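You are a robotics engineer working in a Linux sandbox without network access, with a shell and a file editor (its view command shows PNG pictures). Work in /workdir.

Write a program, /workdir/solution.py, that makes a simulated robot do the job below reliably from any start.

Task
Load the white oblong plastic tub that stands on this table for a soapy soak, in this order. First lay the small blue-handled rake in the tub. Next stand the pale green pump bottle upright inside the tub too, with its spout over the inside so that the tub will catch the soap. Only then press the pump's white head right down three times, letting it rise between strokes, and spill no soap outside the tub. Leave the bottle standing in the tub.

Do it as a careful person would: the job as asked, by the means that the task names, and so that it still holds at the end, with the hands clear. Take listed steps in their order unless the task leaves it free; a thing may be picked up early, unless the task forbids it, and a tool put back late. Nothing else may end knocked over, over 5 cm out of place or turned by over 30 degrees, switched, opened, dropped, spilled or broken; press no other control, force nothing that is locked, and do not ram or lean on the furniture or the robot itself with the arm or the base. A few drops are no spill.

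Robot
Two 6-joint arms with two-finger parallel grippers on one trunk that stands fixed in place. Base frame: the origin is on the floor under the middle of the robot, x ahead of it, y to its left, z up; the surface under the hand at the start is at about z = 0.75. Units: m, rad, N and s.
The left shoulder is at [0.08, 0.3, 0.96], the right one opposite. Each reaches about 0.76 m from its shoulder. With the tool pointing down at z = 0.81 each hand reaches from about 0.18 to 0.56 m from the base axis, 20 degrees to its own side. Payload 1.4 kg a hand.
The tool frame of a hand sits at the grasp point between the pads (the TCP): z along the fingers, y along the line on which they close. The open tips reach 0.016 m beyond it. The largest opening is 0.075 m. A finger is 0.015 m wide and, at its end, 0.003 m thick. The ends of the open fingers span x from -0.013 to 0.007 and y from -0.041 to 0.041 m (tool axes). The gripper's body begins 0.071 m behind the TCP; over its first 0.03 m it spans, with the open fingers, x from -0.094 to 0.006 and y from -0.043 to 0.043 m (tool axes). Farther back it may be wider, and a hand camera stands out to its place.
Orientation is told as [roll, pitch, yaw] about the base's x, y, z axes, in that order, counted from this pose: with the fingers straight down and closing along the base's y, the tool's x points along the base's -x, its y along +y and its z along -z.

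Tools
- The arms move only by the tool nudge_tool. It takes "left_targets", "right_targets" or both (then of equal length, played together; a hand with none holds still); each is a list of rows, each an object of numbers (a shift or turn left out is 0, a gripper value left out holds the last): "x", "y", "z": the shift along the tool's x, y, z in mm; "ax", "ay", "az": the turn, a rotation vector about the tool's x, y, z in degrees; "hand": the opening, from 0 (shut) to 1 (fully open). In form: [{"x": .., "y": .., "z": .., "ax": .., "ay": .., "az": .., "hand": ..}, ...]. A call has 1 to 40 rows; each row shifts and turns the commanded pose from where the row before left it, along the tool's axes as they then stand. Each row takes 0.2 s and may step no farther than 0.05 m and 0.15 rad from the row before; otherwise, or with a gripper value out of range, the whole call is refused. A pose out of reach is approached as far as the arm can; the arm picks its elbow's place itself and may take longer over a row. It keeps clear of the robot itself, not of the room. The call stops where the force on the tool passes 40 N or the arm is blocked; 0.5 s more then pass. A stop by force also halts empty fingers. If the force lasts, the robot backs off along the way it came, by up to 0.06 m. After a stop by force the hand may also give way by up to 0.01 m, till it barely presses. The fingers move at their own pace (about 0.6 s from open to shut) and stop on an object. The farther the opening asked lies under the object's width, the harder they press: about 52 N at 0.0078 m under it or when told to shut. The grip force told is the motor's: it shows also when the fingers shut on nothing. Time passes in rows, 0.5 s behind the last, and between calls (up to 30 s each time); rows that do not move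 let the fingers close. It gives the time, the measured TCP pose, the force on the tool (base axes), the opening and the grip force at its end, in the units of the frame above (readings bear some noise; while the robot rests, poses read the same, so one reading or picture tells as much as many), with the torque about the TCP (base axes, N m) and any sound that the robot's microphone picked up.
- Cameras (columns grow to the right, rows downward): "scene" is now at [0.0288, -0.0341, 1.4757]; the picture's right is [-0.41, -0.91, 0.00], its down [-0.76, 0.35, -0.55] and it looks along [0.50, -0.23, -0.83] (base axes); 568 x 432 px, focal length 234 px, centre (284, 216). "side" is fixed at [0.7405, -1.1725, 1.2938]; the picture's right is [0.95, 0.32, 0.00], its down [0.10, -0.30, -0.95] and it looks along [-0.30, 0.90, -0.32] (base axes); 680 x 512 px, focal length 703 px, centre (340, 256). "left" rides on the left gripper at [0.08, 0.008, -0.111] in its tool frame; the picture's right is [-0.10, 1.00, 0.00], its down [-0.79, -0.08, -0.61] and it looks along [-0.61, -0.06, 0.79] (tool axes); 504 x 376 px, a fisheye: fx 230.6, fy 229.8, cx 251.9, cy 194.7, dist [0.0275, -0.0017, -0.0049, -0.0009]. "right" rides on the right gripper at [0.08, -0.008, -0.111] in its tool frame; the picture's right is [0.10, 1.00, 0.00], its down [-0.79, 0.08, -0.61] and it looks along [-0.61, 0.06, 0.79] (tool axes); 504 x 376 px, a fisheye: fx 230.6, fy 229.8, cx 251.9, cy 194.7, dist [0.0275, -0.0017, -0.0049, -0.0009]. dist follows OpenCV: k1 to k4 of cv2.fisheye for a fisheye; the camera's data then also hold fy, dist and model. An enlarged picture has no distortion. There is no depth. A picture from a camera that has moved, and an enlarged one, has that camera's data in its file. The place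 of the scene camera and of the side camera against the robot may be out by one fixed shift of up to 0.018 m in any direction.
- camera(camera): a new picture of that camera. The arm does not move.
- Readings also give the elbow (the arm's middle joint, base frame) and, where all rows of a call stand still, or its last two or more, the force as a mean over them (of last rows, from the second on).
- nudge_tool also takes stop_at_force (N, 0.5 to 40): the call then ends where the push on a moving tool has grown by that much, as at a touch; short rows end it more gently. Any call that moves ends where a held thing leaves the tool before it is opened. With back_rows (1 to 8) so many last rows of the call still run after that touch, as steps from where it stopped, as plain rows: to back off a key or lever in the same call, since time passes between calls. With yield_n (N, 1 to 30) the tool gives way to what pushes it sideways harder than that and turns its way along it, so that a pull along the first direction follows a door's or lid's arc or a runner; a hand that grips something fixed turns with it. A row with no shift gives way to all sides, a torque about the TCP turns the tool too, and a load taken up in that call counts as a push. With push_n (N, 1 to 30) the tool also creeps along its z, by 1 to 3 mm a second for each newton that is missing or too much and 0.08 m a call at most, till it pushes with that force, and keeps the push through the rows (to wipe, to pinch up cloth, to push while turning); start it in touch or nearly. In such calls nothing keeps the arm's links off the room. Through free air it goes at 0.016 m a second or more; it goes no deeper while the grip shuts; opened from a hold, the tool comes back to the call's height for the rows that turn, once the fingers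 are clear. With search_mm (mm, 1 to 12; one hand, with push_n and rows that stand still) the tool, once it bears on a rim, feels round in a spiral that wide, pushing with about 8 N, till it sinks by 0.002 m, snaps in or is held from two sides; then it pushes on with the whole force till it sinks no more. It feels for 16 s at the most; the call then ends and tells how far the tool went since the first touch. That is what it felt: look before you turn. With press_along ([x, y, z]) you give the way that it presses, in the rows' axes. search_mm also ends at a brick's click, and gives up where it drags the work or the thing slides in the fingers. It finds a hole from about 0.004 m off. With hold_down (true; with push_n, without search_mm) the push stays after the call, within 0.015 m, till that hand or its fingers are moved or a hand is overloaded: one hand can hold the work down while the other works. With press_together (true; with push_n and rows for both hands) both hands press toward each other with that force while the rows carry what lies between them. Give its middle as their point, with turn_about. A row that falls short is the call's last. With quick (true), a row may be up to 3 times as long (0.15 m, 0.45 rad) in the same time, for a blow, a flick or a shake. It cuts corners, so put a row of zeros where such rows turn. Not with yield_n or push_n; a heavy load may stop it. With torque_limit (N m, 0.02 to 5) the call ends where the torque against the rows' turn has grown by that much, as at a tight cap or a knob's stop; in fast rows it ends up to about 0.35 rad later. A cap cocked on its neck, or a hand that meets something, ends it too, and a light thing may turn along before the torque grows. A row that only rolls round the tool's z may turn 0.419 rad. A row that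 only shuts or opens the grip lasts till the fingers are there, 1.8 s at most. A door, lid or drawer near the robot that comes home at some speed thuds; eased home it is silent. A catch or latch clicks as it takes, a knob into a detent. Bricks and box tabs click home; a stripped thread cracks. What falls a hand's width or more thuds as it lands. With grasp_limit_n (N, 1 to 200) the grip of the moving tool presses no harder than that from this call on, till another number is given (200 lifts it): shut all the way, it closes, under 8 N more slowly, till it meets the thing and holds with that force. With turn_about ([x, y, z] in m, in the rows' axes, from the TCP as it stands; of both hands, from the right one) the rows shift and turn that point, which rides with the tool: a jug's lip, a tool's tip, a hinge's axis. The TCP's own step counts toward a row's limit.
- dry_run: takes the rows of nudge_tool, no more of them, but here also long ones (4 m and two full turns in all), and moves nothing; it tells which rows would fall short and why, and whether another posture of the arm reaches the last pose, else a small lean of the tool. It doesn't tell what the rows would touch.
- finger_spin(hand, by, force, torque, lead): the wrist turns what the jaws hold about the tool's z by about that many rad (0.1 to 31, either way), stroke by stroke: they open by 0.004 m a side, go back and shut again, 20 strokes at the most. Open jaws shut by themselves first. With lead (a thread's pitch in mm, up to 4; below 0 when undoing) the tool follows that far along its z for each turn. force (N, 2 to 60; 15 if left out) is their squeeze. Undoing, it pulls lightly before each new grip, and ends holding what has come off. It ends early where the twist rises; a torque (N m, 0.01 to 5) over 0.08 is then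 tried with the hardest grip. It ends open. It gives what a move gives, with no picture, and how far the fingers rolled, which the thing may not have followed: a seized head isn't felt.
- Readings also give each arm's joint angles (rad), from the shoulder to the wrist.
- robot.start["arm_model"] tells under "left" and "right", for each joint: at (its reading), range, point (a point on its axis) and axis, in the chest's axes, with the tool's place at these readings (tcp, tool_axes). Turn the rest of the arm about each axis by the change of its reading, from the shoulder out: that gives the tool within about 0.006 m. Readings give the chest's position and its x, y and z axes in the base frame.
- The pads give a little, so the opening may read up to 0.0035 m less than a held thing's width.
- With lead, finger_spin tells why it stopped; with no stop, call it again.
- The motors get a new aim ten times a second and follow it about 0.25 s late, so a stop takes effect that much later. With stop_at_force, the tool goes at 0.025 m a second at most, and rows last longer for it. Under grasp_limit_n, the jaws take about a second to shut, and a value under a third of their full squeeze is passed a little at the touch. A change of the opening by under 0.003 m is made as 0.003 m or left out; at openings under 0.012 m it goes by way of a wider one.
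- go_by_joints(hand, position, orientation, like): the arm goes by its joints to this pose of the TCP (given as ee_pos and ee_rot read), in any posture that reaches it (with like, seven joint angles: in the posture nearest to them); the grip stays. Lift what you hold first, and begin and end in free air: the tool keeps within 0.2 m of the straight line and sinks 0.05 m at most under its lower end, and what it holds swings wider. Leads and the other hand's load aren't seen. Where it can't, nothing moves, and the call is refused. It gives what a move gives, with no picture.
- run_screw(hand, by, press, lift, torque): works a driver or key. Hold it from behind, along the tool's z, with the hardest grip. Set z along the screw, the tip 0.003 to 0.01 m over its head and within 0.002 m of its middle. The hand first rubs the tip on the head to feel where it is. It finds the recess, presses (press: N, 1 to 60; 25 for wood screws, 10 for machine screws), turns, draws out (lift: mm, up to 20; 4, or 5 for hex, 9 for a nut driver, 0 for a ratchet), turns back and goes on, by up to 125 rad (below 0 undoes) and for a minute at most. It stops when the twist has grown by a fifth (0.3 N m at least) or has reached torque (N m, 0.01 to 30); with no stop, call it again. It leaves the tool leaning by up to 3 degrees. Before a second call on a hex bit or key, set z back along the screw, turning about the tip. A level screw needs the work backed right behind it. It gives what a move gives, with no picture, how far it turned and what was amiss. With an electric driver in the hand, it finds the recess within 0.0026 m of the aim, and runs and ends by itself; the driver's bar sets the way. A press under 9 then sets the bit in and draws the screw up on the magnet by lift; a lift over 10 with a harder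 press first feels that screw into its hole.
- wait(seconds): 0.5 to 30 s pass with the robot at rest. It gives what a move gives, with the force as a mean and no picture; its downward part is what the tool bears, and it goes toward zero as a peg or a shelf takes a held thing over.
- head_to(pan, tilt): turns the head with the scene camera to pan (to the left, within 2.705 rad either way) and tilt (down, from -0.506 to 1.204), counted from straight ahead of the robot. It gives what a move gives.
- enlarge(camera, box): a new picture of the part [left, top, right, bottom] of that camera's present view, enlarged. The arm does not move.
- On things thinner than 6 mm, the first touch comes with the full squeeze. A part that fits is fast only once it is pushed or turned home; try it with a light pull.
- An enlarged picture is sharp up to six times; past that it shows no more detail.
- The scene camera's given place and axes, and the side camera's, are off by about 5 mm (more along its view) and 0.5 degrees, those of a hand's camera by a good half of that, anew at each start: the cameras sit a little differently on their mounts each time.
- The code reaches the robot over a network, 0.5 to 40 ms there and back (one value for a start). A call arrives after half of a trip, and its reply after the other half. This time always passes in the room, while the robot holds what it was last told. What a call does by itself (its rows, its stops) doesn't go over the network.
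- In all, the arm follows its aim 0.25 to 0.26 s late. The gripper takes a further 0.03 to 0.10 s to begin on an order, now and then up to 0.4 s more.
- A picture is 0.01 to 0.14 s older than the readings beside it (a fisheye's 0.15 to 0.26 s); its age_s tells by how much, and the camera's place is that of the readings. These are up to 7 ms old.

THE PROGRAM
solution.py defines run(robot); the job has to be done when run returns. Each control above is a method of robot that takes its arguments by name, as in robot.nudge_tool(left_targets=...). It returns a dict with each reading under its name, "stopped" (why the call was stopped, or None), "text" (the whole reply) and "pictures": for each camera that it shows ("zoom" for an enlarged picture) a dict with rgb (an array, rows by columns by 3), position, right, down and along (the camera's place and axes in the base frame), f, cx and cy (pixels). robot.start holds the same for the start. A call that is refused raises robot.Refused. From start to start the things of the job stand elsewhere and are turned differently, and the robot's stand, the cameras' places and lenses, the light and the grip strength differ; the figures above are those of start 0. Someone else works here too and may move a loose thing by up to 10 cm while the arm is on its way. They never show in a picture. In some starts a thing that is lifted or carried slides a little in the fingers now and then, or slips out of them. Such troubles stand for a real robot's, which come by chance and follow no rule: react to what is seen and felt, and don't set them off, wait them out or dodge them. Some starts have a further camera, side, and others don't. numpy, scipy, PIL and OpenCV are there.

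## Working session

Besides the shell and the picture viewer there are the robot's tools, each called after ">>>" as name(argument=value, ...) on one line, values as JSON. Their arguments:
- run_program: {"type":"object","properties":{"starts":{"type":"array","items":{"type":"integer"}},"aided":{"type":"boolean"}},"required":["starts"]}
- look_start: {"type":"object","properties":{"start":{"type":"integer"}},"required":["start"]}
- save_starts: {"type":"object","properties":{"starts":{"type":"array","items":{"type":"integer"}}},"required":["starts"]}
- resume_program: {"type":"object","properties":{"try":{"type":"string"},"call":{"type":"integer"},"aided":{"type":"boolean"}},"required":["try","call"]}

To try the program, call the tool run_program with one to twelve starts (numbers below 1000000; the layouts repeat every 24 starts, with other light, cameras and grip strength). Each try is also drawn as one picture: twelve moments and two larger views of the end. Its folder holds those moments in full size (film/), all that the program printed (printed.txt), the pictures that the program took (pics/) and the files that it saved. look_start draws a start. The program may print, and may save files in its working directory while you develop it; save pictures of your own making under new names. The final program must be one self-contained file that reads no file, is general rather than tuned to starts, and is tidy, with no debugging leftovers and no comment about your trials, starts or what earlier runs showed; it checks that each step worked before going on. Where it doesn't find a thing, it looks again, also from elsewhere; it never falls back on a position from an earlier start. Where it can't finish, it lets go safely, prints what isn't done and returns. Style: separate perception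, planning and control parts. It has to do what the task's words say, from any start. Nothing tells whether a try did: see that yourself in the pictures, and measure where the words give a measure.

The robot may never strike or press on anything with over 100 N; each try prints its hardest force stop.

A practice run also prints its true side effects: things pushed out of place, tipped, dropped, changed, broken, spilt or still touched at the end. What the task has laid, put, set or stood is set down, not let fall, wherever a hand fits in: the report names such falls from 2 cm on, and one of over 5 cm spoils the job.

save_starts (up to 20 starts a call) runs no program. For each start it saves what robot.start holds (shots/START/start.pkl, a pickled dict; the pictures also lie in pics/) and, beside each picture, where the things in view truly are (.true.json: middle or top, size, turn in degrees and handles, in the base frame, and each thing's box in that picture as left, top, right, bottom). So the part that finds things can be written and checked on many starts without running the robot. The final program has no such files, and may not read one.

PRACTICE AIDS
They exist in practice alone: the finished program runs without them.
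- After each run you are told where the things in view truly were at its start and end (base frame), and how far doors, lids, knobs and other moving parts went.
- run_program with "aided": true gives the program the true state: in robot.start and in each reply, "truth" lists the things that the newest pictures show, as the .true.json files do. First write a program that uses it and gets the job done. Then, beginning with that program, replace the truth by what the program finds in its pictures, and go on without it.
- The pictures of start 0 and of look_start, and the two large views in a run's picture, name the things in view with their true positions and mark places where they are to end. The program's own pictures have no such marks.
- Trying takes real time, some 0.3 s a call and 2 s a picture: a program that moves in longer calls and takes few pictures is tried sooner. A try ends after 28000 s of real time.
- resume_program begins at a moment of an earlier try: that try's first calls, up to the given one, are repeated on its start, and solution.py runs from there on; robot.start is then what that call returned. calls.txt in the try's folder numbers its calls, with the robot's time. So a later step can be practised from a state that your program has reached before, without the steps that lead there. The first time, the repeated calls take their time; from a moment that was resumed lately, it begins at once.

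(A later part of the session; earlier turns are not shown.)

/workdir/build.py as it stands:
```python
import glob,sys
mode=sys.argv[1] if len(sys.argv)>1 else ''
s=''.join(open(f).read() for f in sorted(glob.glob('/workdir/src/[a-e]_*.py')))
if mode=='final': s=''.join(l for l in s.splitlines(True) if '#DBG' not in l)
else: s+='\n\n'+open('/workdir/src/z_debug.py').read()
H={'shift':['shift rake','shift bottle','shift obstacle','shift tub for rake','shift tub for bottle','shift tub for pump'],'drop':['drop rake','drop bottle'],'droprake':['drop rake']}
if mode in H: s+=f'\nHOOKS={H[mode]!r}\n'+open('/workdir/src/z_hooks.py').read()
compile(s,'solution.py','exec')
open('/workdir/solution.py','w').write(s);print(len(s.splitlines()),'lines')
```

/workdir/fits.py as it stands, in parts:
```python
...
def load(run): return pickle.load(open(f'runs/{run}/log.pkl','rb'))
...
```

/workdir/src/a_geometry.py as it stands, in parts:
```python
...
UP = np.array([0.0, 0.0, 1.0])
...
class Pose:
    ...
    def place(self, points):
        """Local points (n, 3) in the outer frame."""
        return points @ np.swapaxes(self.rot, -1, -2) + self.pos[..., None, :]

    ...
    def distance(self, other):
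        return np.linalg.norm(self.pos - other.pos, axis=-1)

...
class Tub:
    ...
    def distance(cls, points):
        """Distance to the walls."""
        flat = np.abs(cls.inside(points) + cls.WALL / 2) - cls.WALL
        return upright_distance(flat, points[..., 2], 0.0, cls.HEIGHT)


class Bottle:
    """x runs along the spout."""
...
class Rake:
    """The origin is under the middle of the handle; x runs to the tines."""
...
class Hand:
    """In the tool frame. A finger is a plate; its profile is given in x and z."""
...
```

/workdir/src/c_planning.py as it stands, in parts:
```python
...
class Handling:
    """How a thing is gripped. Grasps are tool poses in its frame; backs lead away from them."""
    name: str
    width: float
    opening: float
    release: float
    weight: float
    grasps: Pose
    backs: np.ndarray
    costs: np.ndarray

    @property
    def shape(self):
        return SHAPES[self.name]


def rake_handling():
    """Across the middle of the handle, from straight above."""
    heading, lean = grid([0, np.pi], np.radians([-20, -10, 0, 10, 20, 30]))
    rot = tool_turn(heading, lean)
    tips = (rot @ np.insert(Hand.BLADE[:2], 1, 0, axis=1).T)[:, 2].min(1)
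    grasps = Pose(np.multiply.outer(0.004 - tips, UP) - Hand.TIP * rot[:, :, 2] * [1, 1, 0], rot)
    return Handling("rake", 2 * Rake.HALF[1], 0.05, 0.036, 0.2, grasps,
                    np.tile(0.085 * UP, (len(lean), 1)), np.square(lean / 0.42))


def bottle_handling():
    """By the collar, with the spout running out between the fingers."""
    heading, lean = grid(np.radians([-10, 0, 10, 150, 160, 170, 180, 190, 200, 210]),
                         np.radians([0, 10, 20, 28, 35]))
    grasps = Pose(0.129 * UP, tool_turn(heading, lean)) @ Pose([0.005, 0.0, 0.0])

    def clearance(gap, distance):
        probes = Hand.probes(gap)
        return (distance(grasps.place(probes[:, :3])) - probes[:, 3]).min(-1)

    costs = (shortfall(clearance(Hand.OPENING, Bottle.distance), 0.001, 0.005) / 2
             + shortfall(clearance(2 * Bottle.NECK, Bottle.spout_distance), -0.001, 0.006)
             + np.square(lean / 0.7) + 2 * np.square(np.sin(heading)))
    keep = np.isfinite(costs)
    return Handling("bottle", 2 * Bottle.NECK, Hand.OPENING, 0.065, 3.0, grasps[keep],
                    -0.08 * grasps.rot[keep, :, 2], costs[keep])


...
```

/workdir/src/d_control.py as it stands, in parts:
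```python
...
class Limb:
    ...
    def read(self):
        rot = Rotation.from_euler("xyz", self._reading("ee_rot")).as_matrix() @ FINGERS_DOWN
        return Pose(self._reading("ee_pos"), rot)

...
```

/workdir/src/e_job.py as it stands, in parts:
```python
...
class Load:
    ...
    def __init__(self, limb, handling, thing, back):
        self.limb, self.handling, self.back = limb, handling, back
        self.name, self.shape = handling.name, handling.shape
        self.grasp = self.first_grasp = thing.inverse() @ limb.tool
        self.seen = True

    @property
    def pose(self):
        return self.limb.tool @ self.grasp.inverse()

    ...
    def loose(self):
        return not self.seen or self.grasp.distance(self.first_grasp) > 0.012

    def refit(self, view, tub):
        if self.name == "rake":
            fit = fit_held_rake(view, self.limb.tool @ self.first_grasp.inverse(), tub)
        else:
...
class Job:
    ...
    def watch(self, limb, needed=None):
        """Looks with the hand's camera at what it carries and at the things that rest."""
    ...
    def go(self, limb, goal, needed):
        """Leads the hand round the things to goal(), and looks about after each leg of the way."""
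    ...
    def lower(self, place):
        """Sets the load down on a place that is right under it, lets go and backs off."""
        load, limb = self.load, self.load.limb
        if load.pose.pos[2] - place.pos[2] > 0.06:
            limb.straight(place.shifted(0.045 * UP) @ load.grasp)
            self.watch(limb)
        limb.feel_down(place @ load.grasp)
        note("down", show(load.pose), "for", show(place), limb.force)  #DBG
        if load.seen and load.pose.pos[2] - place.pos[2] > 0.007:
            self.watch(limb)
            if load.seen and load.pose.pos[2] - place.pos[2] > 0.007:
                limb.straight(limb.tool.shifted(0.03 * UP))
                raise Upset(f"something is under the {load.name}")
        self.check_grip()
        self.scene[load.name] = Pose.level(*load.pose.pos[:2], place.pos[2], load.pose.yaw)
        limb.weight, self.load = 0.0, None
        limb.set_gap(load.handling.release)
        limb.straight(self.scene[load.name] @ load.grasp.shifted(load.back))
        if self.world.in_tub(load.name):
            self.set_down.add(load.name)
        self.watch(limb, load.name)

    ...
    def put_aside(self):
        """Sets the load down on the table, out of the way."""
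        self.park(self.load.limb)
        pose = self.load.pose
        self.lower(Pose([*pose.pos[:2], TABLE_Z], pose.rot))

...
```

```bash
cd /workdir && python - <<'E'
def sub(f,a,b):
    s=open(f).read(); assert s.count(a)==1,(f,a,s.count(a)); open(f,'w').write(s.replace(a,b))
sub('src/c_planning.py','''    """How a thing is gripped. Grasps are tool poses in its frame; backs lead away from them."""
    name: str
    width: float
    opening: float
    release: float
    weight: float
    grasps: Pose
    backs: np.ndarray
    costs: np.ndarray
''','''    """How a thing is gripped and let go."""
    name: str
    width: float
    opening: float  # The fingers' gap on the way to it.
    release: float  # Their gap on the way from it.
    weight: float
    slack: float  # It counts as set down if it comes to rest no higher than this over its place.
    grasps: Pose  # Tool poses in its frame.
    backs: np.ndarray  # For each grasp, the shift that leads away from it.
    costs: np.ndarray
''')
sub('src/c_planning.py','''    return Handling("rake", 2 * Rake.HALF[1], 0.05, 0.036, 0.2, grasps,
                    np.tile(0.085 * UP, (len(lean), 1)), np.square(lean / 0.42))''','''    return Handling("rake", width=2 * Rake.HALF[1], opening=0.05, release=0.036, weight=0.2,
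                    slack=0.015, grasps=grasps, backs=np.tile(0.085 * UP, (len(lean), 1)),
                    costs=np.square(lean / 0.42))''')
sub('src/c_planning.py','''    return Handling("bottle", 2 * Bottle.NECK, Hand.OPENING, 0.065, 3.0, grasps[keep],
                    -0.08 * grasps.rot[keep, :, 2], costs[keep])''','''    return Handling("bottle", width=2 * Bottle.NECK, opening=Hand.OPENING, release=0.065, weight=3.0,
                    slack=0.007, grasps=grasps[keep], backs=-0.08 * grasps.rot[keep, :, 2],
                    costs=costs[keep])''')
sub('src/e_job.py','''        self.seen = True

''','''        self.seen, self.balks = True, 0

''')
sub('src/e_job.py','''        return not self.seen or self.grasp.distance(self.first_grasp) > 0.012
''','''        return not self.seen or self.grasp.distance(self.first_grasp) > 0.012

    def hangs_over(self, place):
        return self.seen and self.pose.pos[2] - place.pos[2] > self.handling.slack
''')
sub('src/e_job.py','''        if load.seen and load.pose.pos[2] - place.pos[2] > 0.007:
            self.watch(limb)
            if load.seen and load.pose.pos[2] - place.pos[2] > 0.007:
                limb.straight''','''        if load.hangs_over(place):
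            self.watch(limb)
            if load.hangs_over(place):
                load.balks += 1
                limb.straight''')
sub('src/e_job.py','''        load, limb = self.load, self.load.limb
        places, lifts''','''        load, limb = self.load, self.load.limb
        if load.balks >= 2:
            return self.put_aside()
        places, lifts''')
E
python build.py
```

```text
1905 lines
```

>>> run_program(starts=[134,216,217,218,219,220,221,222,223,224,225,226])

```text
start 134: the program ran to its end; ended at 167 s after 132 calls; force stops 0; side effects: none; picture: runs/020_start134/film.png
truly, at the start (base frame, m): brush-cleaning rake middle [0.289, 0.098, 0.757], turned -161.0 degrees; soaking tub top [0.418, -0.138, 0.753], turned 110.0 degrees; refill pump bottle middle [0.426, 0.074, 0.813], turned 137.0 degrees; refill bottle's pump middle [0.434, 0.082, 0.909], slid to -0.0 (shut 0.0, open 0.013); soaking tub middle [0.418, -0.138, 0.787], turned 110.0 degrees; sponge middle [0.55, 0.4, 0.766]; old toothbrush middle [0.56, 0.165, 0.758], turned -10.0 degrees; lilac hairbrush middle [0.606, 0.31, 0.764], turned 3.0 degrees; top left table drawer middle [0.406, 0.436, 0.619], slid to 0.0 (shut 0.0, open 0.344); top right table drawer middle [0.406, -0.444, 0.619], slid to 0.0 (shut 0.0, open 0.344); mint hairbrush middle [0.676, -0.348, 0.764], turned 6.0 degrees; plastic cup middle [0.705, 0.4, 0.8], turned -90.0 degrees; flat hair tangle middle [0.717, -0.345, 0.782]; pink hairbrush middle [0.679, -0.468, 0.764], turned -5.0 degrees; round hair tangle middle [0.756, -0.338, 0.782]; hair dryer plug middle [0.578, 0.625, 0.791], turned -90.0 degrees
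truly, at the end (base frame, m): brush-cleaning rake middle [0.428, -0.169, 0.761], turned 110.0 degrees; soaking tub top [0.418, -0.138, 0.753], turned 110.0 degrees; refill pump bottle middle [0.378, -0.063, 0.817], turned 20.0 degrees; refill bottle's pump middle [0.382, -0.074, 0.913], slid to -0.0 (shut 0.0, open 0.013); hair dryer plug middle [0.578, 0.625, 0.791], turned -90.0 degrees; sponge middle [0.55, 0.4, 0.766]; top right table drawer middle [0.406, -0.444, 0.619], slid to 0.0 (shut 0.0, open 0.344); top left table drawer middle [0.406, 0.436, 0.619], slid to 0.0 (shut 0.0, open 0.344)
truly, parts that move: refill bottle's pump slides from 0 (shut) to 13 (open) mm: -0 at the start, -0 to 13 on the way, -0 at the end; top left table drawer slides from 0 (shut) to 344 (open) mm: 0 at the start, 0 to 0 on the way, 0 at the end; top right table drawer slides from 0 (shut) to 344 (open) mm: 0 at the start, 0 to 0 on the way, 0 at the end; spray bottle trigger turns from 0 (shut) to 20 (open) degrees: -0 at the start, -0 to -0 on the way, -0 at the end; centre table drawer slides from 0 (shut) to 344 (open) mm: 0 at the start, 0 to 0 on the way, 0 at the end
Done: rake and bottle are in the tub, and the pump was pressed three times.

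start 216: the program ran to its end; ended at 172 s after 136 calls; force stops 0; side effects: none; picture: runs/020_start216/film.png
truly, at the start (base frame, m): brush-cleaning rake middle [0.431, 0.147, 0.757], turned 34.0 degrees; soaking tub top [0.48, -0.223, 0.753], turned -36.0 degrees; refill pump bottle middle [0.492, -0.005, 0.813], turned -69.0 degrees; refill bottle's pump middle [0.482, -0.009, 0.909], slid to -0.0 (shut 0.0, open 0.013); soaking tub middle [0.48, -0.223, 0.787], turned -36.0 degrees; sponge middle [0.65, 0.35, 0.766]; top left table drawer middle [0.506, 0.386, 0.619], slid to 0.0 (shut 0.0, open 0.344); old toothbrush middle [0.66, 0.115, 0.758], turned -10.0 degrees; top right table drawer middle [0.506, -0.494, 0.619], slid to 0.0 (shut 0.0, open 0.344); lilac hairbrush middle [0.706, 0.26, 0.764], turned 3.0 degrees; centre table drawer middle [0.506, -0.055, 0.618], slid to 0.0 (shut 0.0, open 0.344); hair dryer plug middle [0.678, 0.575, 0.791], turned -90.0 degrees; plastic cup middle [0.805, 0.35, 0.8], turned -90.0 degrees; mint hairbrush middle [0.776, -0.398, 0.764], turned 6.0 degrees; flat hair tangle middle [0.817, -0.395, 0.782]
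truly, at the end (base frame, m): brush-cleaning rake middle [0.441, -0.209, 0.761], turned -36.0 degrees; soaking tub top [0.481, -0.223, 0.753], turned -36.0 degrees; refill pump bottle middle [0.531, -0.275, 0.817], turned -127.0 degrees; refill bottle's pump middle [0.522, -0.269, 0.913], slid to -0.0 (shut 0.0, open 0.013); soaking tub middle [0.481, -0.223, 0.787], turned -36.0 degrees; top right table drawer middle [0.506, -0.494, 0.619], slid to 0.0 (shut 0.0, open 0.344); hair dryer plug middle [0.678, 0.575, 0.791], turned -90.0 degrees; top left table drawer middle [0.506, 0.386, 0.619], slid to 0.0 (shut 0.0, open 0.344)
truly, parts that move: refill bottle's pump slides from 0 (shut) to 13 (open) mm: -0 at the start, -0 to 13 on the way, -0 at the end; top left table drawer slides from 0 (shut) to 344 (open) mm: 0 at the start, 0 to 0 on the way, 0 at the end; top right table drawer slides from 0 (shut) to 344 (open) mm: 0 at the start, 0 to 0 on the way, 0 at the end; centre table drawer slides from 0 (shut) to 344 (open) mm: 0 at the start, 0 to 0 on the way, 0 at the end; middle left table drawer slides from 0 (shut) to 344 (open) mm: 0 at the start, 0 to 0 on the way, 0 at the end
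Done: rake and bottle are in the tub, and the pump was pressed three times.

start 217: the program ran to its end; ended at 212 s after 171 calls; force stops 0; side effects: none; picture: runs/020_start217/film.png
truly, at the start (base frame, m): brush-cleaning rake middle [0.366, 0.2, 0.757], turned -24.0 degrees; soaking tub top [0.442, -0.165, 0.753], turned -124.0 degrees; refill pump bottle middle [0.489, 0.057, 0.813], turned 173.0 degrees; refill bottle's pump middle [0.49, 0.068, 0.909], slid to -0.0 (shut 0.0, open 0.013); soaking tub middle [0.442, -0.165, 0.787], turned -124.0 degrees; sponge middle [0.6, 0.4, 0.766]; old toothbrush middle [0.61, 0.165, 0.758], turned -10.0 degrees; lilac hairbrush middle [0.656, 0.31, 0.764], turned 3.0 degrees; top left table drawer middle [0.456, 0.436, 0.619], slid to 0.0 (shut 0.0, open 0.344); top right table drawer middle [0.456, -0.444, 0.619], slid to 0.0 (shut 0.0, open 0.344); mint hairbrush middle [0.726, -0.348, 0.764], turned 6.0 degrees; plastic cup middle [0.755, 0.4, 0.8], turned -90.0 degrees; flat hair tangle middle [0.767, -0.345, 0.782]; centre table drawer middle [0.456, -0.005, 0.618], slid to 0.0 (shut 0.0, open 0.344); pink hairbrush middle [0.729, -0.468, 0.764], turned -5.0 degrees; hair dryer plug middle [0.628, 0.625, 0.791], turned -90.0 degrees
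truly, at the end (base frame, m): brush-cleaning rake middle [0.45, -0.144, 0.761], turned 56.0 degrees; soaking tub top [0.438, -0.163, 0.753], turned -124.0 degrees; refill pump bottle middle [0.396, -0.23, 0.817], turned 146.0 degrees; refill bottle's pump middle [0.402, -0.221, 0.913], slid to -0.0 (shut 0.0, open 0.013); top right table drawer middle [0.456, -0.444, 0.619], slid to 0.0 (shut 0.0, open 0.344); hair dryer plug middle [0.628, 0.625, 0.791], turned -90.0 degrees; sponge middle [0.6, 0.4, 0.766]; top left table drawer middle [0.456, 0.436, 0.619], slid to 0.0 (shut 0.0, open 0.344); soaking tub middle [0.438, -0.163, 0.787], turned -124.0 degrees
truly, parts that move: refill bottle's pump slides from 0 (shut) to 13 (open) mm: -0 at the start, -0 to 13 on the way, -0 at the end; top left table drawer slides from 0 (shut) to 344 (open) mm: 0 at the start, 0 to 0 on the way, 0 at the end; top right table drawer slides from 0 (shut) to 344 (open) mm: 0 at the start, 0 to 0 on the way, 0 at the end; centre table drawer slides from 0 (shut) to 344 (open) mm: 0 at the start, 0 to 0 on the way, 0 at the end; middle left table drawer slides from 0 (shut) to 344 (open) mm: 0 at the start, 0 to 0 on the way, 0 at the end; table cupboard door turns from 0 (shut) to 105 (open) degrees: 0 at the start, 0 to 0 on the way, 0 at the end; middle right table drawer slides from 0 (shut) to 344 (open) mm: 0 at the start, 0 to 0 on the way, 0 at the end
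Done: rake and bottle are in the tub, and the pump was pressed three times.

start 218: the program ran to its end; ended at 264 s after 206 calls; force stops 0; side effects: none; picture: runs/020_start218/film.png
truly, at the start (base frame, m): brush-cleaning rake middle [0.421, 0.188, 0.757], turned -179.0 degrees; soaking tub top [0.466, -0.207, 0.753], turned -116.0 degrees; refill pump bottle middle [0.444, 0.052, 0.813], turned 166.0 degrees; refill bottle's pump middle [0.447, 0.063, 0.909], slid to -0.0 (shut 0.0, open 0.013); soaking tub middle [0.466, -0.207, 0.787], turned -116.0 degrees; sponge middle [0.6, 0.4, 0.766]; old toothbrush middle [0.61, 0.165, 0.758], turned -10.0 degrees; lilac hairbrush middle [0.656, 0.31, 0.764], turned 3.0 degrees; top left table drawer middle [0.456, 0.436, 0.619], slid to 0.0 (shut 0.0, open 0.344); top right table drawer middle [0.456, -0.444, 0.619], slid to 0.0 (shut 0.0, open 0.344); mint hairbrush middle [0.726, -0.348, 0.764], turned 6.0 degrees; plastic cup middle [0.755, 0.4, 0.8], turned -90.0 degrees; flat hair tangle middle [0.767, -0.345, 0.782]; centre table drawer middle [0.456, -0.005, 0.618], slid to 0.0 (shut 0.0, open 0.344); pink hairbrush middle [0.729, -0.468, 0.764], turned -5.0 degrees; hair dryer plug middle [0.628, 0.625, 0.791], turned -90.0 degrees
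truly, at the end (base frame, m): brush-cleaning rake middle [0.486, -0.167, 0.761], turned 63.0 degrees; soaking tub top [0.466, -0.207, 0.753], turned -116.0 degrees; refill pump bottle middle [0.434, -0.271, 0.817], turned 153.0 degrees; refill bottle's pump middle [0.439, -0.261, 0.913], slid to -0.0 (shut 0.0, open 0.013); sponge middle [0.6, 0.4, 0.766]; top left table drawer middle [0.456, 0.436, 0.619], slid to 0.0 (shut 0.0, open 0.344); hair dryer plug middle [0.628, 0.625, 0.791], turned -90.0 degrees; top right table drawer middle [0.456, -0.444, 0.619], slid to 0.0 (shut 0.0, open 0.344); soaking tub middle [0.466, -0.207, 0.787], turned -116.0 degrees
truly, parts that move: refill bottle's pump slides from 0 (shut) to 13 (open) mm: -0 at the start, -0 to 13 on the way, -0 at the end; top left table drawer slides from 0 (shut) to 344 (open) mm: 0 at the start, 0 to 0 on the way, 0 at the end; top right table drawer slides from 0 (shut) to 344 (open) mm: 0 at the start, 0 to 0 on the way, 0 at the end; centre table drawer slides from 0 (shut) to 344 (open) mm: 0 at the start, 0 to 0 on the way, 0 at the end; middle left table drawer slides from 0 (shut) to 344 (open) mm: 0 at the start, 0 to 0 on the way, 0 at the end; table cupboard door turns from 0 (shut) to 105 (open) degrees: 0 at the start, 0 to 0 on the way, 0 at the end
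Looking again: the bottle has slid in the fingers.
Done: rake and bottle are in the tub, and the pump was pressed three times.

start 219: the program ran to its end; ended at 227 s after 172 calls; force stops 0; side effects: none; picture: runs/020_start219/film.png
truly, at the start (base frame, m): brush-cleaning rake middle [0.399, 0.31, 0.757], turned 151.0 degrees; soaking tub top [0.437, -0.144, 0.753], turned -22.0 degrees; refill pump bottle middle [0.451, 0.112, 0.813], turned -172.0 degrees; refill bottle's pump middle [0.45, 0.123, 0.909], slid to -0.0 (shut 0.0, open 0.013); soaking tub middle [0.437, -0.144, 0.787], turned -22.0 degrees; old toothbrush middle [0.61, 0.215, 0.758], turned -10.0 degrees; sponge middle [0.6, 0.45, 0.766]; top right table drawer middle [0.456, -0.394, 0.619], slid to 0.0 (shut 0.0, open 0.344); lilac hairbrush middle [0.656, 0.36, 0.764], turned 3.0 degrees; top left table drawer middle [0.456, 0.486, 0.619], slid to 0.0 (shut 0.0, open 0.344); mint hairbrush middle [0.726, -0.298, 0.764], turned 6.0 degrees; centre table drawer middle [0.456, 0.045, 0.618], slid to 0.0 (shut 0.0, open 0.344); flat hair tangle middle [0.767, -0.295, 0.782]; pink hairbrush middle [0.729, -0.418, 0.764], turned -5.0 degrees; plastic cup middle [0.755, 0.45, 0.8], turned -90.0 degrees; long hair tangle middle [0.774, -0.417, 0.782]
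truly, at the end (base frame, m): brush-cleaning rake middle [0.476, -0.168, 0.761], turned -22.0 degrees; soaking tub top [0.435, -0.15, 0.753], turned -23.0 degrees; refill pump bottle middle [0.373, -0.124, 0.817], turned 68.0 degrees; refill bottle's pump middle [0.383, -0.128, 0.913], slid to -0.0 (shut 0.0, open 0.013); sponge middle [0.6, 0.45, 0.766]; top left table drawer middle [0.456, 0.486, 0.619], slid to 0.0 (shut 0.0, open 0.344); top right table drawer middle [0.456, -0.394, 0.619], slid to 0.0 (shut 0.0, open 0.344); hair dryer plug middle [0.628, 0.675, 0.791], turned -90.0 degrees
truly, parts that move: refill bottle's pump slides from 0 (shut) to 13 (open) mm: -0 at the start, -0 to 13 on the way, -0 at the end; top right table drawer slides from 0 (shut) to 344 (open) mm: 0 at the start, 0 to 0 on the way, 0 at the end; top left table drawer slides from 0 (shut) to 344 (open) mm: 0 at the start, 0 to 0 on the way, 0 at the end; centre table drawer slides from 0 (shut) to 344 (open) mm: 0 at the start, 0 to 0 on the way, 0 at the end; middle left table drawer slides from 0 (shut) to 344 (open) mm: 0 at the start, 0 to 0 on the way, 0 at the end; table cupboard door turns from 0 (shut) to 105 (open) degrees: 0 at the start, 0 to 0 on the way, 0 at the end; middle right table drawer slides from 0 (shut) to 344 (open) mm: 0 at the start, 0 to 0 on the way, 0 at the end
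Done: rake and bottle are in the tub, and the pump was pressed three times.

start 220: the program ran to its end; ended at 316 s after 253 calls; force stops 0; side effects: none; picture: runs/020_start220/film.png
truly, at the start (base frame, m): brush-cleaning rake middle [0.357, 0.262, 0.757], turned 5.0 degrees; soaking tub top [0.441, -0.205, 0.753], turned -178.0 degrees; refill pump bottle middle [0.465, 0.052, 0.813], turned 172.0 degrees; refill bottle's pump middle [0.467, 0.063, 0.909], slid to -0.0 (shut 0.0, open 0.013); soaking tub middle [0.441, -0.205, 0.787], turned -178.0 degrees; old toothbrush middle [0.61, 0.215, 0.758], turned -10.0 degrees; sponge middle [0.6, 0.45, 0.766]; top right table drawer middle [0.456, -0.394, 0.619], slid to 0.0 (shut 0.0, open 0.344); lilac hairbrush middle [0.656, 0.36, 0.764], turned 3.0 degrees; top left table drawer middle [0.456, 0.486, 0.619], slid to 0.0 (shut 0.0, open 0.344); mint hairbrush middle [0.726, -0.298, 0.764], turned 6.0 degrees; centre table drawer middle [0.456, 0.045, 0.618], slid to 0.0 (shut 0.0, open 0.344); flat hair tangle middle [0.767, -0.295, 0.782]; pink hairbrush middle [0.729, -0.418, 0.764], turned -5.0 degrees; plastic cup middle [0.755, 0.45, 0.8], turned -90.0 degrees; long hair tangle middle [0.774, -0.417, 0.782]
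truly, at the end (base frame, m): brush-cleaning rake middle [0.487, -0.199, 0.761], turned 3.0 degrees; soaking tub top [0.442, -0.199, 0.753], turned -177.0 degrees; refill pump bottle middle [0.374, -0.2, 0.817], turned 92.0 degrees; refill bottle's pump middle [0.385, -0.2, 0.913], slid to -0.0 (shut 0.0, open 0.013); sponge middle [0.6, 0.45, 0.766]; top left table drawer middle [0.456, 0.486, 0.619], slid to 0.0 (shut 0.0, open 0.344); top right table drawer middle [0.456, -0.394, 0.619], slid to 0.0 (shut 0.0, open 0.344); soaking tub middle [0.442, -0.199, 0.787], turned -177.0 degrees; hair dryer plug middle [0.628, 0.675, 0.791], turned -90.0 degrees
truly, parts that move: refill bottle's pump slides from 0 (shut) to 13 (open) mm: -0 at the start, -0 to 13 on the way, -0 at the end; top right table drawer slides from 0 (shut) to 344 (open) mm: 0 at the start, 0 to 0 on the way, 0 at the end; top left table drawer slides from 0 (shut) to 344 (open) mm: 0 at the start, 0 to 0 on the way, 0 at the end; centre table drawer slides from 0 (shut) to 344 (open) mm: 0 at the start, 0 to 0 on the way, 0 at the end; middle left table drawer slides from 0 (shut) to 344 (open) mm: 0 at the start, 0 to 0 on the way, 0 at the end; table cupboard door turns from 0 (shut) to 105 (open) degrees: 0 at the start, 0 to 0 on the way, 0 at the end; middle right table drawer slides from 0 (shut) to 344 (open) mm: 0 at the start, 0 to 0 on the way, 0 at the end
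Looking again: the right arm was stopped: stopped in row 6 (right hand): the held thing left the tool; the commanded pose is now the measured one.
Looking again: the bottle has slipped out of the fingers.
Looking again: the bottle has slid in the fingers.
Looking again: the bottle has slid in the fingers.
Done: rake and bottle are in the tub, and the pump was pressed three times.

start 221: the program ran to its end; ended at 224 s after 175 calls; force stops 0; side effects: none; picture: runs/020_start221/film.png
truly, at the start (base frame, m): brush-cleaning rake middle [0.449, 0.231, 0.757], turned 88.0 degrees; soaking tub top [0.464, -0.238, 0.753], turned -84.0 degrees; refill pump bottle middle [0.428, 0.054, 0.813], turned 68.0 degrees; refill bottle's pump middle [0.438, 0.05, 0.909], slid to -0.0 (shut 0.0, open 0.013); soaking tub middle [0.464, -0.238, 0.787], turned -84.0 degrees; sponge middle [0.6, 0.35, 0.766]; top left table drawer middle [0.456, 0.386, 0.619], slid to 0.0 (shut 0.0, open 0.344); old toothbrush middle [0.61, 0.115, 0.758], turned -10.0 degrees; lilac hairbrush middle [0.656, 0.26, 0.764], turned 3.0 degrees; top right table drawer middle [0.456, -0.494, 0.619], slid to 0.0 (shut 0.0, open 0.344); centre table drawer middle [0.456, -0.055, 0.618], slid to 0.0 (shut 0.0, open 0.344); hair dryer plug middle [0.628, 0.575, 0.791], turned -90.0 degrees; plastic cup middle [0.755, 0.35, 0.8], turned -90.0 degrees; mint hairbrush middle [0.726, -0.398, 0.764], turned 6.0 degrees; flat hair tangle middle [0.767, -0.395, 0.782]; pink hairbrush middle [0.729, -0.518, 0.764], turned -5.0 degrees
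truly, at the end (base frame, m): brush-cleaning rake middle [0.468, -0.285, 0.761], turned -83.0 degrees; soaking tub top [0.464, -0.238, 0.753], turned -84.0 degrees; refill pump bottle middle [0.443, -0.167, 0.817], turned 30.0 degrees; refill bottle's pump middle [0.448, -0.176, 0.913], slid to -0.0 (shut 0.0, open 0.013); soaking tub middle [0.464, -0.238, 0.787], turned -84.0 degrees; top right table drawer middle [0.456, -0.494, 0.619], slid to 0.0 (shut 0.0, open 0.344); hair dryer plug middle [0.628, 0.575, 0.791], turned -90.0 degrees; sponge middle [0.6, 0.35, 0.766]; top left table drawer middle [0.456, 0.386, 0.619], slid to 0.0 (shut 0.0, open 0.344)
truly, parts that move: refill bottle's pump slides from 0 (shut) to 13 (open) mm: -0 at the start, -0 to 13 on the way, -0 at the end; top left table drawer slides from 0 (shut) to 344 (open) mm: 0 at the start, 0 to 0 on the way, 0 at the end; top right table drawer slides from 0 (shut) to 344 (open) mm: 0 at the start, 0 to 0 on the way, 0 at the end; centre table drawer slides from 0 (shut) to 344 (open) mm: 0 at the start, 0 to 0 on the way, 0 at the end; middle left table drawer slides from 0 (shut) to 344 (open) mm: 0 at the start, 0 to 0 on the way, 0 at the end; hair dryer switch slides from 0 (shut) to 24 (open) mm: -0 at the start, -0 to -0 on the way, -0 at the end; table cupboard door turns from 0 (shut) to 105 (open) degrees: 0 at the start, 0 to 0 on the way, 0 at the end; middle right table drawer slides from 0 (shut) to 344 (open) mm: 0 at the start, 0 to 0 on the way, 0 at the end
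Done: rake and bottle are in the tub, and the pump was pressed three times.

start 222: the program ran to its end; ended at 260 s after 212 calls; force stops 0; side effects: none; picture: runs/020_start222/film.png
truly, at the start (base frame, m): brush-cleaning rake middle [0.469, 0.31, 0.757], turned 68.0 degrees; soaking tub top [0.483, -0.128, 0.753], turned -145.0 degrees; refill pump bottle middle [0.47, 0.155, 0.813], turned -1.0 degrees; refill bottle's pump middle [0.47, 0.144, 0.909], slid to -0.0 (shut 0.0, open 0.013); soaking tub middle [0.483, -0.128, 0.787], turned -145.0 degrees; old toothbrush middle [0.66, 0.215, 0.758], turned -10.0 degrees; top right table drawer middle [0.506, -0.394, 0.619], slid to 0.0 (shut 0.0, open 0.344); sponge middle [0.65, 0.45, 0.766]; top left table drawer middle [0.506, 0.486, 0.619], slid to 0.0 (shut 0.0, open 0.344); lilac hairbrush middle [0.706, 0.36, 0.764], turned 3.0 degrees; centre table drawer middle [0.506, 0.045, 0.618], slid to 0.0 (shut 0.0, open 0.344); mint hairbrush middle [0.776, -0.298, 0.764], turned 6.0 degrees; pink hairbrush middle [0.779, -0.418, 0.764], turned -5.0 degrees; flat hair tangle middle [0.817, -0.295, 0.782]; plastic cup middle [0.805, 0.45, 0.8], turned -90.0 degrees
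truly, at the end (base frame, m): brush-cleaning rake middle [0.503, -0.095, 0.761], turned 47.0 degrees; soaking tub top [0.48, -0.123, 0.753], turned -144.0 degrees; refill pump bottle middle [0.404, -0.162, 0.817], turned 125.0 degrees; refill bottle's pump middle [0.413, -0.156, 0.913], slid to -0.0 (shut 0.0, open 0.013); top left table drawer middle [0.506, 0.486, 0.619], slid to 0.0 (shut 0.0, open 0.344); sponge middle [0.65, 0.45, 0.766]; top right table drawer middle [0.506, -0.394, 0.619], slid to 0.0 (shut 0.0, open 0.344)
truly, parts that move: refill bottle's pump slides from 0 (shut) to 13 (open) mm: -0 at the start, -0 to 13 on the way, -0 at the end; top right table drawer slides from 0 (shut) to 344 (open) mm: 0 at the start, 0 to 0 on the way, 0 at the end; top left table drawer slides from 0 (shut) to 344 (open) mm: 0 at the start, 0 to 0 on the way, 0 at the end; centre table drawer slides from 0 (shut) to 344 (open) mm: 0 at the start, 0 to 0 on the way, 0 at the end; middle left table drawer slides from 0 (shut) to 344 (open) mm: 0 at the start, 0 to 0 on the way, 0 at the end; table cupboard door turns from 0 (shut) to 105 (open) degrees: 0 at the start, 0 to 0 on the way, 0 at the end; middle right table drawer slides from 0 (shut) to 344 (open) mm: 0 at the start, 0 to 0 on the way, 0 at the end
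Done: rake and bottle are in the tub, and the pump was pressed three times.

start 223: the program ran to its end; ended at 262 s after 216 calls; force stops 0; side effects: none; picture: runs/020_start223/film.png
truly, at the start (base frame, m): brush-cleaning rake middle [0.402, 0.214, 0.757], turned -49.0 degrees; soaking tub top [0.495, -0.188, 0.753], turned 7.0 degrees; refill pump bottle middle [0.485, 0.032, 0.813], turned -150.0 degrees; refill bottle's pump middle [0.479, 0.042, 0.909], slid to -0.0 (shut 0.0, open 0.013); soaking tub middle [0.495, -0.188, 0.787], turned 7.0 degrees; sponge middle [0.65, 0.4, 0.766]; old toothbrush middle [0.66, 0.165, 0.758], turned -10.0 degrees; top left table drawer middle [0.506, 0.436, 0.619], slid to 0.0 (shut 0.0, open 0.344); top right table drawer middle [0.506, -0.444, 0.619], slid to 0.0 (shut 0.0, open 0.344); lilac hairbrush middle [0.706, 0.31, 0.764], turned 3.0 degrees; centre table drawer middle [0.506, -0.005, 0.618], slid to 0.0 (shut 0.0, open 0.344); mint hairbrush middle [0.776, -0.348, 0.764], turned 6.0 degrees; plastic cup middle [0.805, 0.4, 0.8], turned -90.0 degrees; hair dryer plug middle [0.678, 0.625, 0.791], turned -90.0 degrees; pink hairbrush middle [0.779, -0.468, 0.764], turned -5.0 degrees
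truly, at the end (base frame, m): brush-cleaning rake middle [0.53, -0.184, 0.761], turned -173.0 degrees; soaking tub top [0.495, -0.187, 0.753], turned 8.0 degrees; refill pump bottle middle [0.424, -0.196, 0.817], turned 97.0 degrees; refill bottle's pump middle [0.435, -0.194, 0.913], slid to -0.0 (shut 0.0, open 0.013); top right table drawer middle [0.506, -0.444, 0.619], slid to 0.0 (shut 0.0, open 0.344); soaking tub middle [0.495, -0.187, 0.787], turned 8.0 degrees; top left table drawer middle [0.506, 0.436, 0.619], slid to 0.0 (shut 0.0, open 0.344); sponge middle [0.65, 0.4, 0.766]
truly, parts that move: refill bottle's pump slides from 0 (shut) to 13 (open) mm: -0 at the start, -0 to 13 on the way, -0 at the end; top left table drawer slides from 0 (shut) to 344 (open) mm: 0 at the start, 0 to 0 on the way, 0 at the end; top right table drawer slides from 0 (shut) to 344 (open) mm: 0 at the start, 0 to 0 on the way, 0 at the end; centre table drawer slides from 0 (shut) to 344 (open) mm: 0 at the start, 0 to 0 on the way, 0 at the end; middle left table drawer slides from 0 (shut) to 344 (open) mm: 0 at the start, 0 to 0 on the way, 0 at the end; middle right table drawer slides from 0 (shut) to 344 (open) mm: 0 at the start, 0 to 0 on the way, 0 at the end
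Done: rake and bottle are in the tub, and the pump was pressed three times.

start 224: the program ran to its end; ended at 217 s after 168 calls; force stops 0; side effects: none; picture: runs/020_start224/film.png
truly, at the start (base frame, m): brush-cleaning rake middle [0.376, 0.04, 0.757], turned -173.0 degrees; soaking tub top [0.518, -0.177, 0.753], turned 160.0 degrees; refill pump bottle middle [0.54, 0.05, 0.813], turned -60.0 degrees; refill bottle's pump middle [0.53, 0.045, 0.909], slid to -0.0 (shut 0.0, open 0.013); soaking tub middle [0.518, -0.177, 0.787], turned 160.0 degrees; sponge middle [0.65, 0.4, 0.766]; old toothbrush middle [0.66, 0.165, 0.758], turned -10.0 degrees; top left table drawer middle [0.506, 0.436, 0.619], slid to 0.0 (shut 0.0, open 0.344); top right table drawer middle [0.506, -0.444, 0.619], slid to 0.0 (shut 0.0, open 0.344); lilac hairbrush middle [0.706, 0.31, 0.764], turned 3.0 degrees; centre table drawer middle [0.506, -0.005, 0.618], slid to 0.0 (shut 0.0, open 0.344); mint hairbrush middle [0.776, -0.348, 0.764], turned 6.0 degrees; plastic cup middle [0.805, 0.4, 0.8], turned -90.0 degrees; flat hair tangle middle [0.817, -0.345, 0.782]; hair dryer plug middle [0.678, 0.625, 0.791], turned -90.0 degrees; pink hairbrush middle [0.779, -0.468, 0.764], turned -5.0 degrees
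truly, at the end (base frame, m): brush-cleaning rake middle [0.55, -0.189, 0.761], turned 160.0 degrees; refill pump bottle middle [0.449, -0.152, 0.817], turned 70.0 degrees; refill bottle's pump middle [0.459, -0.155, 0.913], slid to -0.0 (shut 0.0, open 0.013); top right table drawer middle [0.506, -0.444, 0.619], slid to 0.0 (shut 0.0, open 0.344); soaking tub middle [0.518, -0.177, 0.787], turned 160.0 degrees; top left table drawer middle [0.506, 0.436, 0.619], slid to 0.0 (shut 0.0, open 0.344)
truly, parts that move: refill bottle's pump slides from 0 (shut) to 13 (open) mm: -0 at the start, -0 to 13 on the way, -0 at the end; top left table drawer slides from 0 (shut) to 344 (open) mm: 0 at the start, 0 to 0 on the way, 0 at the end; top right table drawer slides from 0 (shut) to 344 (open) mm: 0 at the start, 0 to 0 on the way, 0 at the end; centre table drawer slides from 0 (shut) to 344 (open) mm: 0 at the start, 0 to 0 on the way, 0 at the end; table cupboard door turns from 0 (shut) to 105 (open) degrees: 0 at the start, 0 to 0 on the way, 0 at the end; middle right table drawer slides from 0 (shut) to 344 (open) mm: 0 at the start, 0 to 0 on the way, 0 at the end
Done: rake and bottle are in the tub, and the pump was pressed three times.

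start 225: the program ran to its end; ended at 205 s after 157 calls; force stops 0; side effects: none; picture: runs/020_start225/film.png
truly, at the start (base frame, m): brush-cleaning rake middle [0.313, 0.159, 0.757], turned -100.0 degrees; soaking tub top [0.406, -0.22, 0.753], turned -80.0 degrees; refill pump bottle middle [0.414, 0.067, 0.813], turned 53.0 degrees; refill bottle's pump middle [0.423, 0.06, 0.909], slid to -0.0 (shut 0.0, open 0.013); soaking tub middle [0.406, -0.22, 0.787], turned -80.0 degrees; sponge middle [0.55, 0.4, 0.766]; old toothbrush middle [0.56, 0.165, 0.758], turned -10.0 degrees; lilac hairbrush middle [0.606, 0.31, 0.764], turned 3.0 degrees; top left table drawer middle [0.406, 0.436, 0.619], slid to 0.0 (shut 0.0, open 0.344); top right table drawer middle [0.406, -0.444, 0.619], slid to 0.0 (shut 0.0, open 0.344); mint hairbrush middle [0.676, -0.348, 0.764], turned 6.0 degrees; plastic cup middle [0.705, 0.4, 0.8], turned -90.0 degrees; flat hair tangle middle [0.717, -0.345, 0.782]; pink hairbrush middle [0.679, -0.468, 0.764], turned -5.0 degrees; round hair tangle middle [0.756, -0.338, 0.782]; long hair tangle middle [0.724, -0.467, 0.782]
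truly, at the end (base frame, m): brush-cleaning rake middle [0.411, -0.253, 0.761], turned 99.0 degrees; soaking tub top [0.406, -0.22, 0.753], turned -80.0 degrees; refill pump bottle middle [0.38, -0.139, 0.817], turned 9.0 degrees; refill bottle's pump middle [0.382, -0.15, 0.913], slid to -0.0 (shut 0.0, open 0.013); sponge middle [0.55, 0.4, 0.766]; hair dryer plug middle [0.578, 0.625, 0.791], turned -90.0 degrees; top right table drawer middle [0.406, -0.444, 0.619], slid to 0.0 (shut 0.0, open 0.344); soaking tub middle [0.406, -0.22, 0.787], turned -80.0 degrees; top left table drawer middle [0.406, 0.436, 0.619], slid to 0.0 (shut 0.0, open 0.344)
truly, parts that move: refill bottle's pump slides from 0 (shut) to 13 (open) mm: -0 at the start, -0 to 13 on the way, -0 at the end; top left table drawer slides from 0 (shut) to 344 (open) mm: 0 at the start, 0 to 0 on the way, 0 at the end; top right table drawer slides from 0 (shut) to 344 (open) mm: 0 at the start, 0 to 0 on the way, 0 at the end; spray bottle trigger turns from 0 (shut) to 20 (open) degrees: -0 at the start, -0 to -0 on the way, -0 at the end; centre table drawer slides from 0 (shut) to 344 (open) mm: 0 at the start, 0 to 0 on the way, 0 at the end; middle left table drawer slides from 0 (shut) to 344 (open) mm: 0 at the start, 0 to 0 on the way, 0 at the end; middle right table drawer slides from 0 (shut) to 344 (open) mm: 0 at the start, 0 to 0 on the way, 0 at the end; hair dryer switch slides from 0 (shut) to 24 (open) mm: -0 at the start, -0 to -0 on the way, -0 at the end
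Looking again: something is under the bottle.
Done: rake and bottle are in the tub, and the pump was pressed three times.

start 226: the program ran to its end; ended at 297 s after 235 calls; force stops 0; side effects: none; picture: runs/020_start226/film.png
truly, at the start (base frame, m): brush-cleaning rake middle [0.431, 0.257, 0.757], turned 150.0 degrees; soaking tub top [0.439, -0.18, 0.753], turned 132.0 degrees; refill pump bottle middle [0.459, 0.034, 0.813], turned 56.0 degrees; refill bottle's pump middle [0.468, 0.028, 0.909], slid to -0.0 (shut 0.0, open 0.013); soaking tub middle [0.439, -0.18, 0.787], turned 132.0 degrees; sponge middle [0.6, 0.4, 0.766]; old toothbrush middle [0.61, 0.165, 0.758], turned -10.0 degrees; lilac hairbrush middle [0.656, 0.31, 0.764], turned 3.0 degrees; top left table drawer middle [0.456, 0.436, 0.619], slid to 0.0 (shut 0.0, open 0.344); top right table drawer middle [0.456, -0.444, 0.619], slid to 0.0 (shut 0.0, open 0.344); mint hairbrush middle [0.726, -0.348, 0.764], turned 6.0 degrees; plastic cup middle [0.755, 0.4, 0.8], turned -90.0 degrees; flat hair tangle middle [0.767, -0.345, 0.782]; pink hairbrush middle [0.729, -0.468, 0.764], turned -5.0 degrees; centre table drawer middle [0.456, -0.005, 0.618], slid to 0.0 (shut 0.0, open 0.344); hair dryer plug middle [0.628, 0.625, 0.791], turned -90.0 degrees
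truly, at the end (base frame, m): brush-cleaning rake middle [0.472, -0.217, 0.761], turned -48.0 degrees; soaking tub top [0.439, -0.18, 0.753], turned 132.0 degrees; refill pump bottle middle [0.409, -0.128, 0.817], turned 71.0 degrees; refill bottle's pump middle [0.42, -0.132, 0.913], slid to -0.0 (shut 0.0, open 0.013); top right table drawer middle [0.456, -0.444, 0.619], slid to 0.0 (shut 0.0, open 0.344); soaking tub middle [0.439, -0.18, 0.787], turned 132.0 degrees; hair dryer plug middle [0.628, 0.625, 0.791], turned -90.0 degrees; sponge middle [0.6, 0.4, 0.766]; top left table drawer middle [0.456, 0.436, 0.619], slid to 0.0 (shut 0.0, open 0.344)
truly, parts that move: refill bottle's pump slides from 0 (shut) to 13 (open) mm: -0 at the start, -0 to 13 on the way, -0 at the end; top left table drawer slides from 0 (shut) to 344 (open) mm: 0 at the start, 0 to 0 on the way, 0 at the end; top right table drawer slides from 0 (shut) to 344 (open) mm: 0 at the start, 0 to 0 on the way, 0 at the end; centre table drawer slides from 0 (shut) to 344 (open) mm: 0 at the start, 0 to 0 on the way, 0 at the end; middle left table drawer slides from 0 (shut) to 344 (open) mm: 0 at the start, 0 to 0 on the way, 0 at the end; middle right table drawer slides from 0 (shut) to 344 (open) mm: 0 at the start, 0 to 0 on the way, 0 at the end
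Looking again: the bottle is not where it was.
Looking again: the bottle is not where it was.
Looking again: the bottle has slid in the fingers.
Done: rake and bottle are in the tub, and the pump was pressed three times.
```

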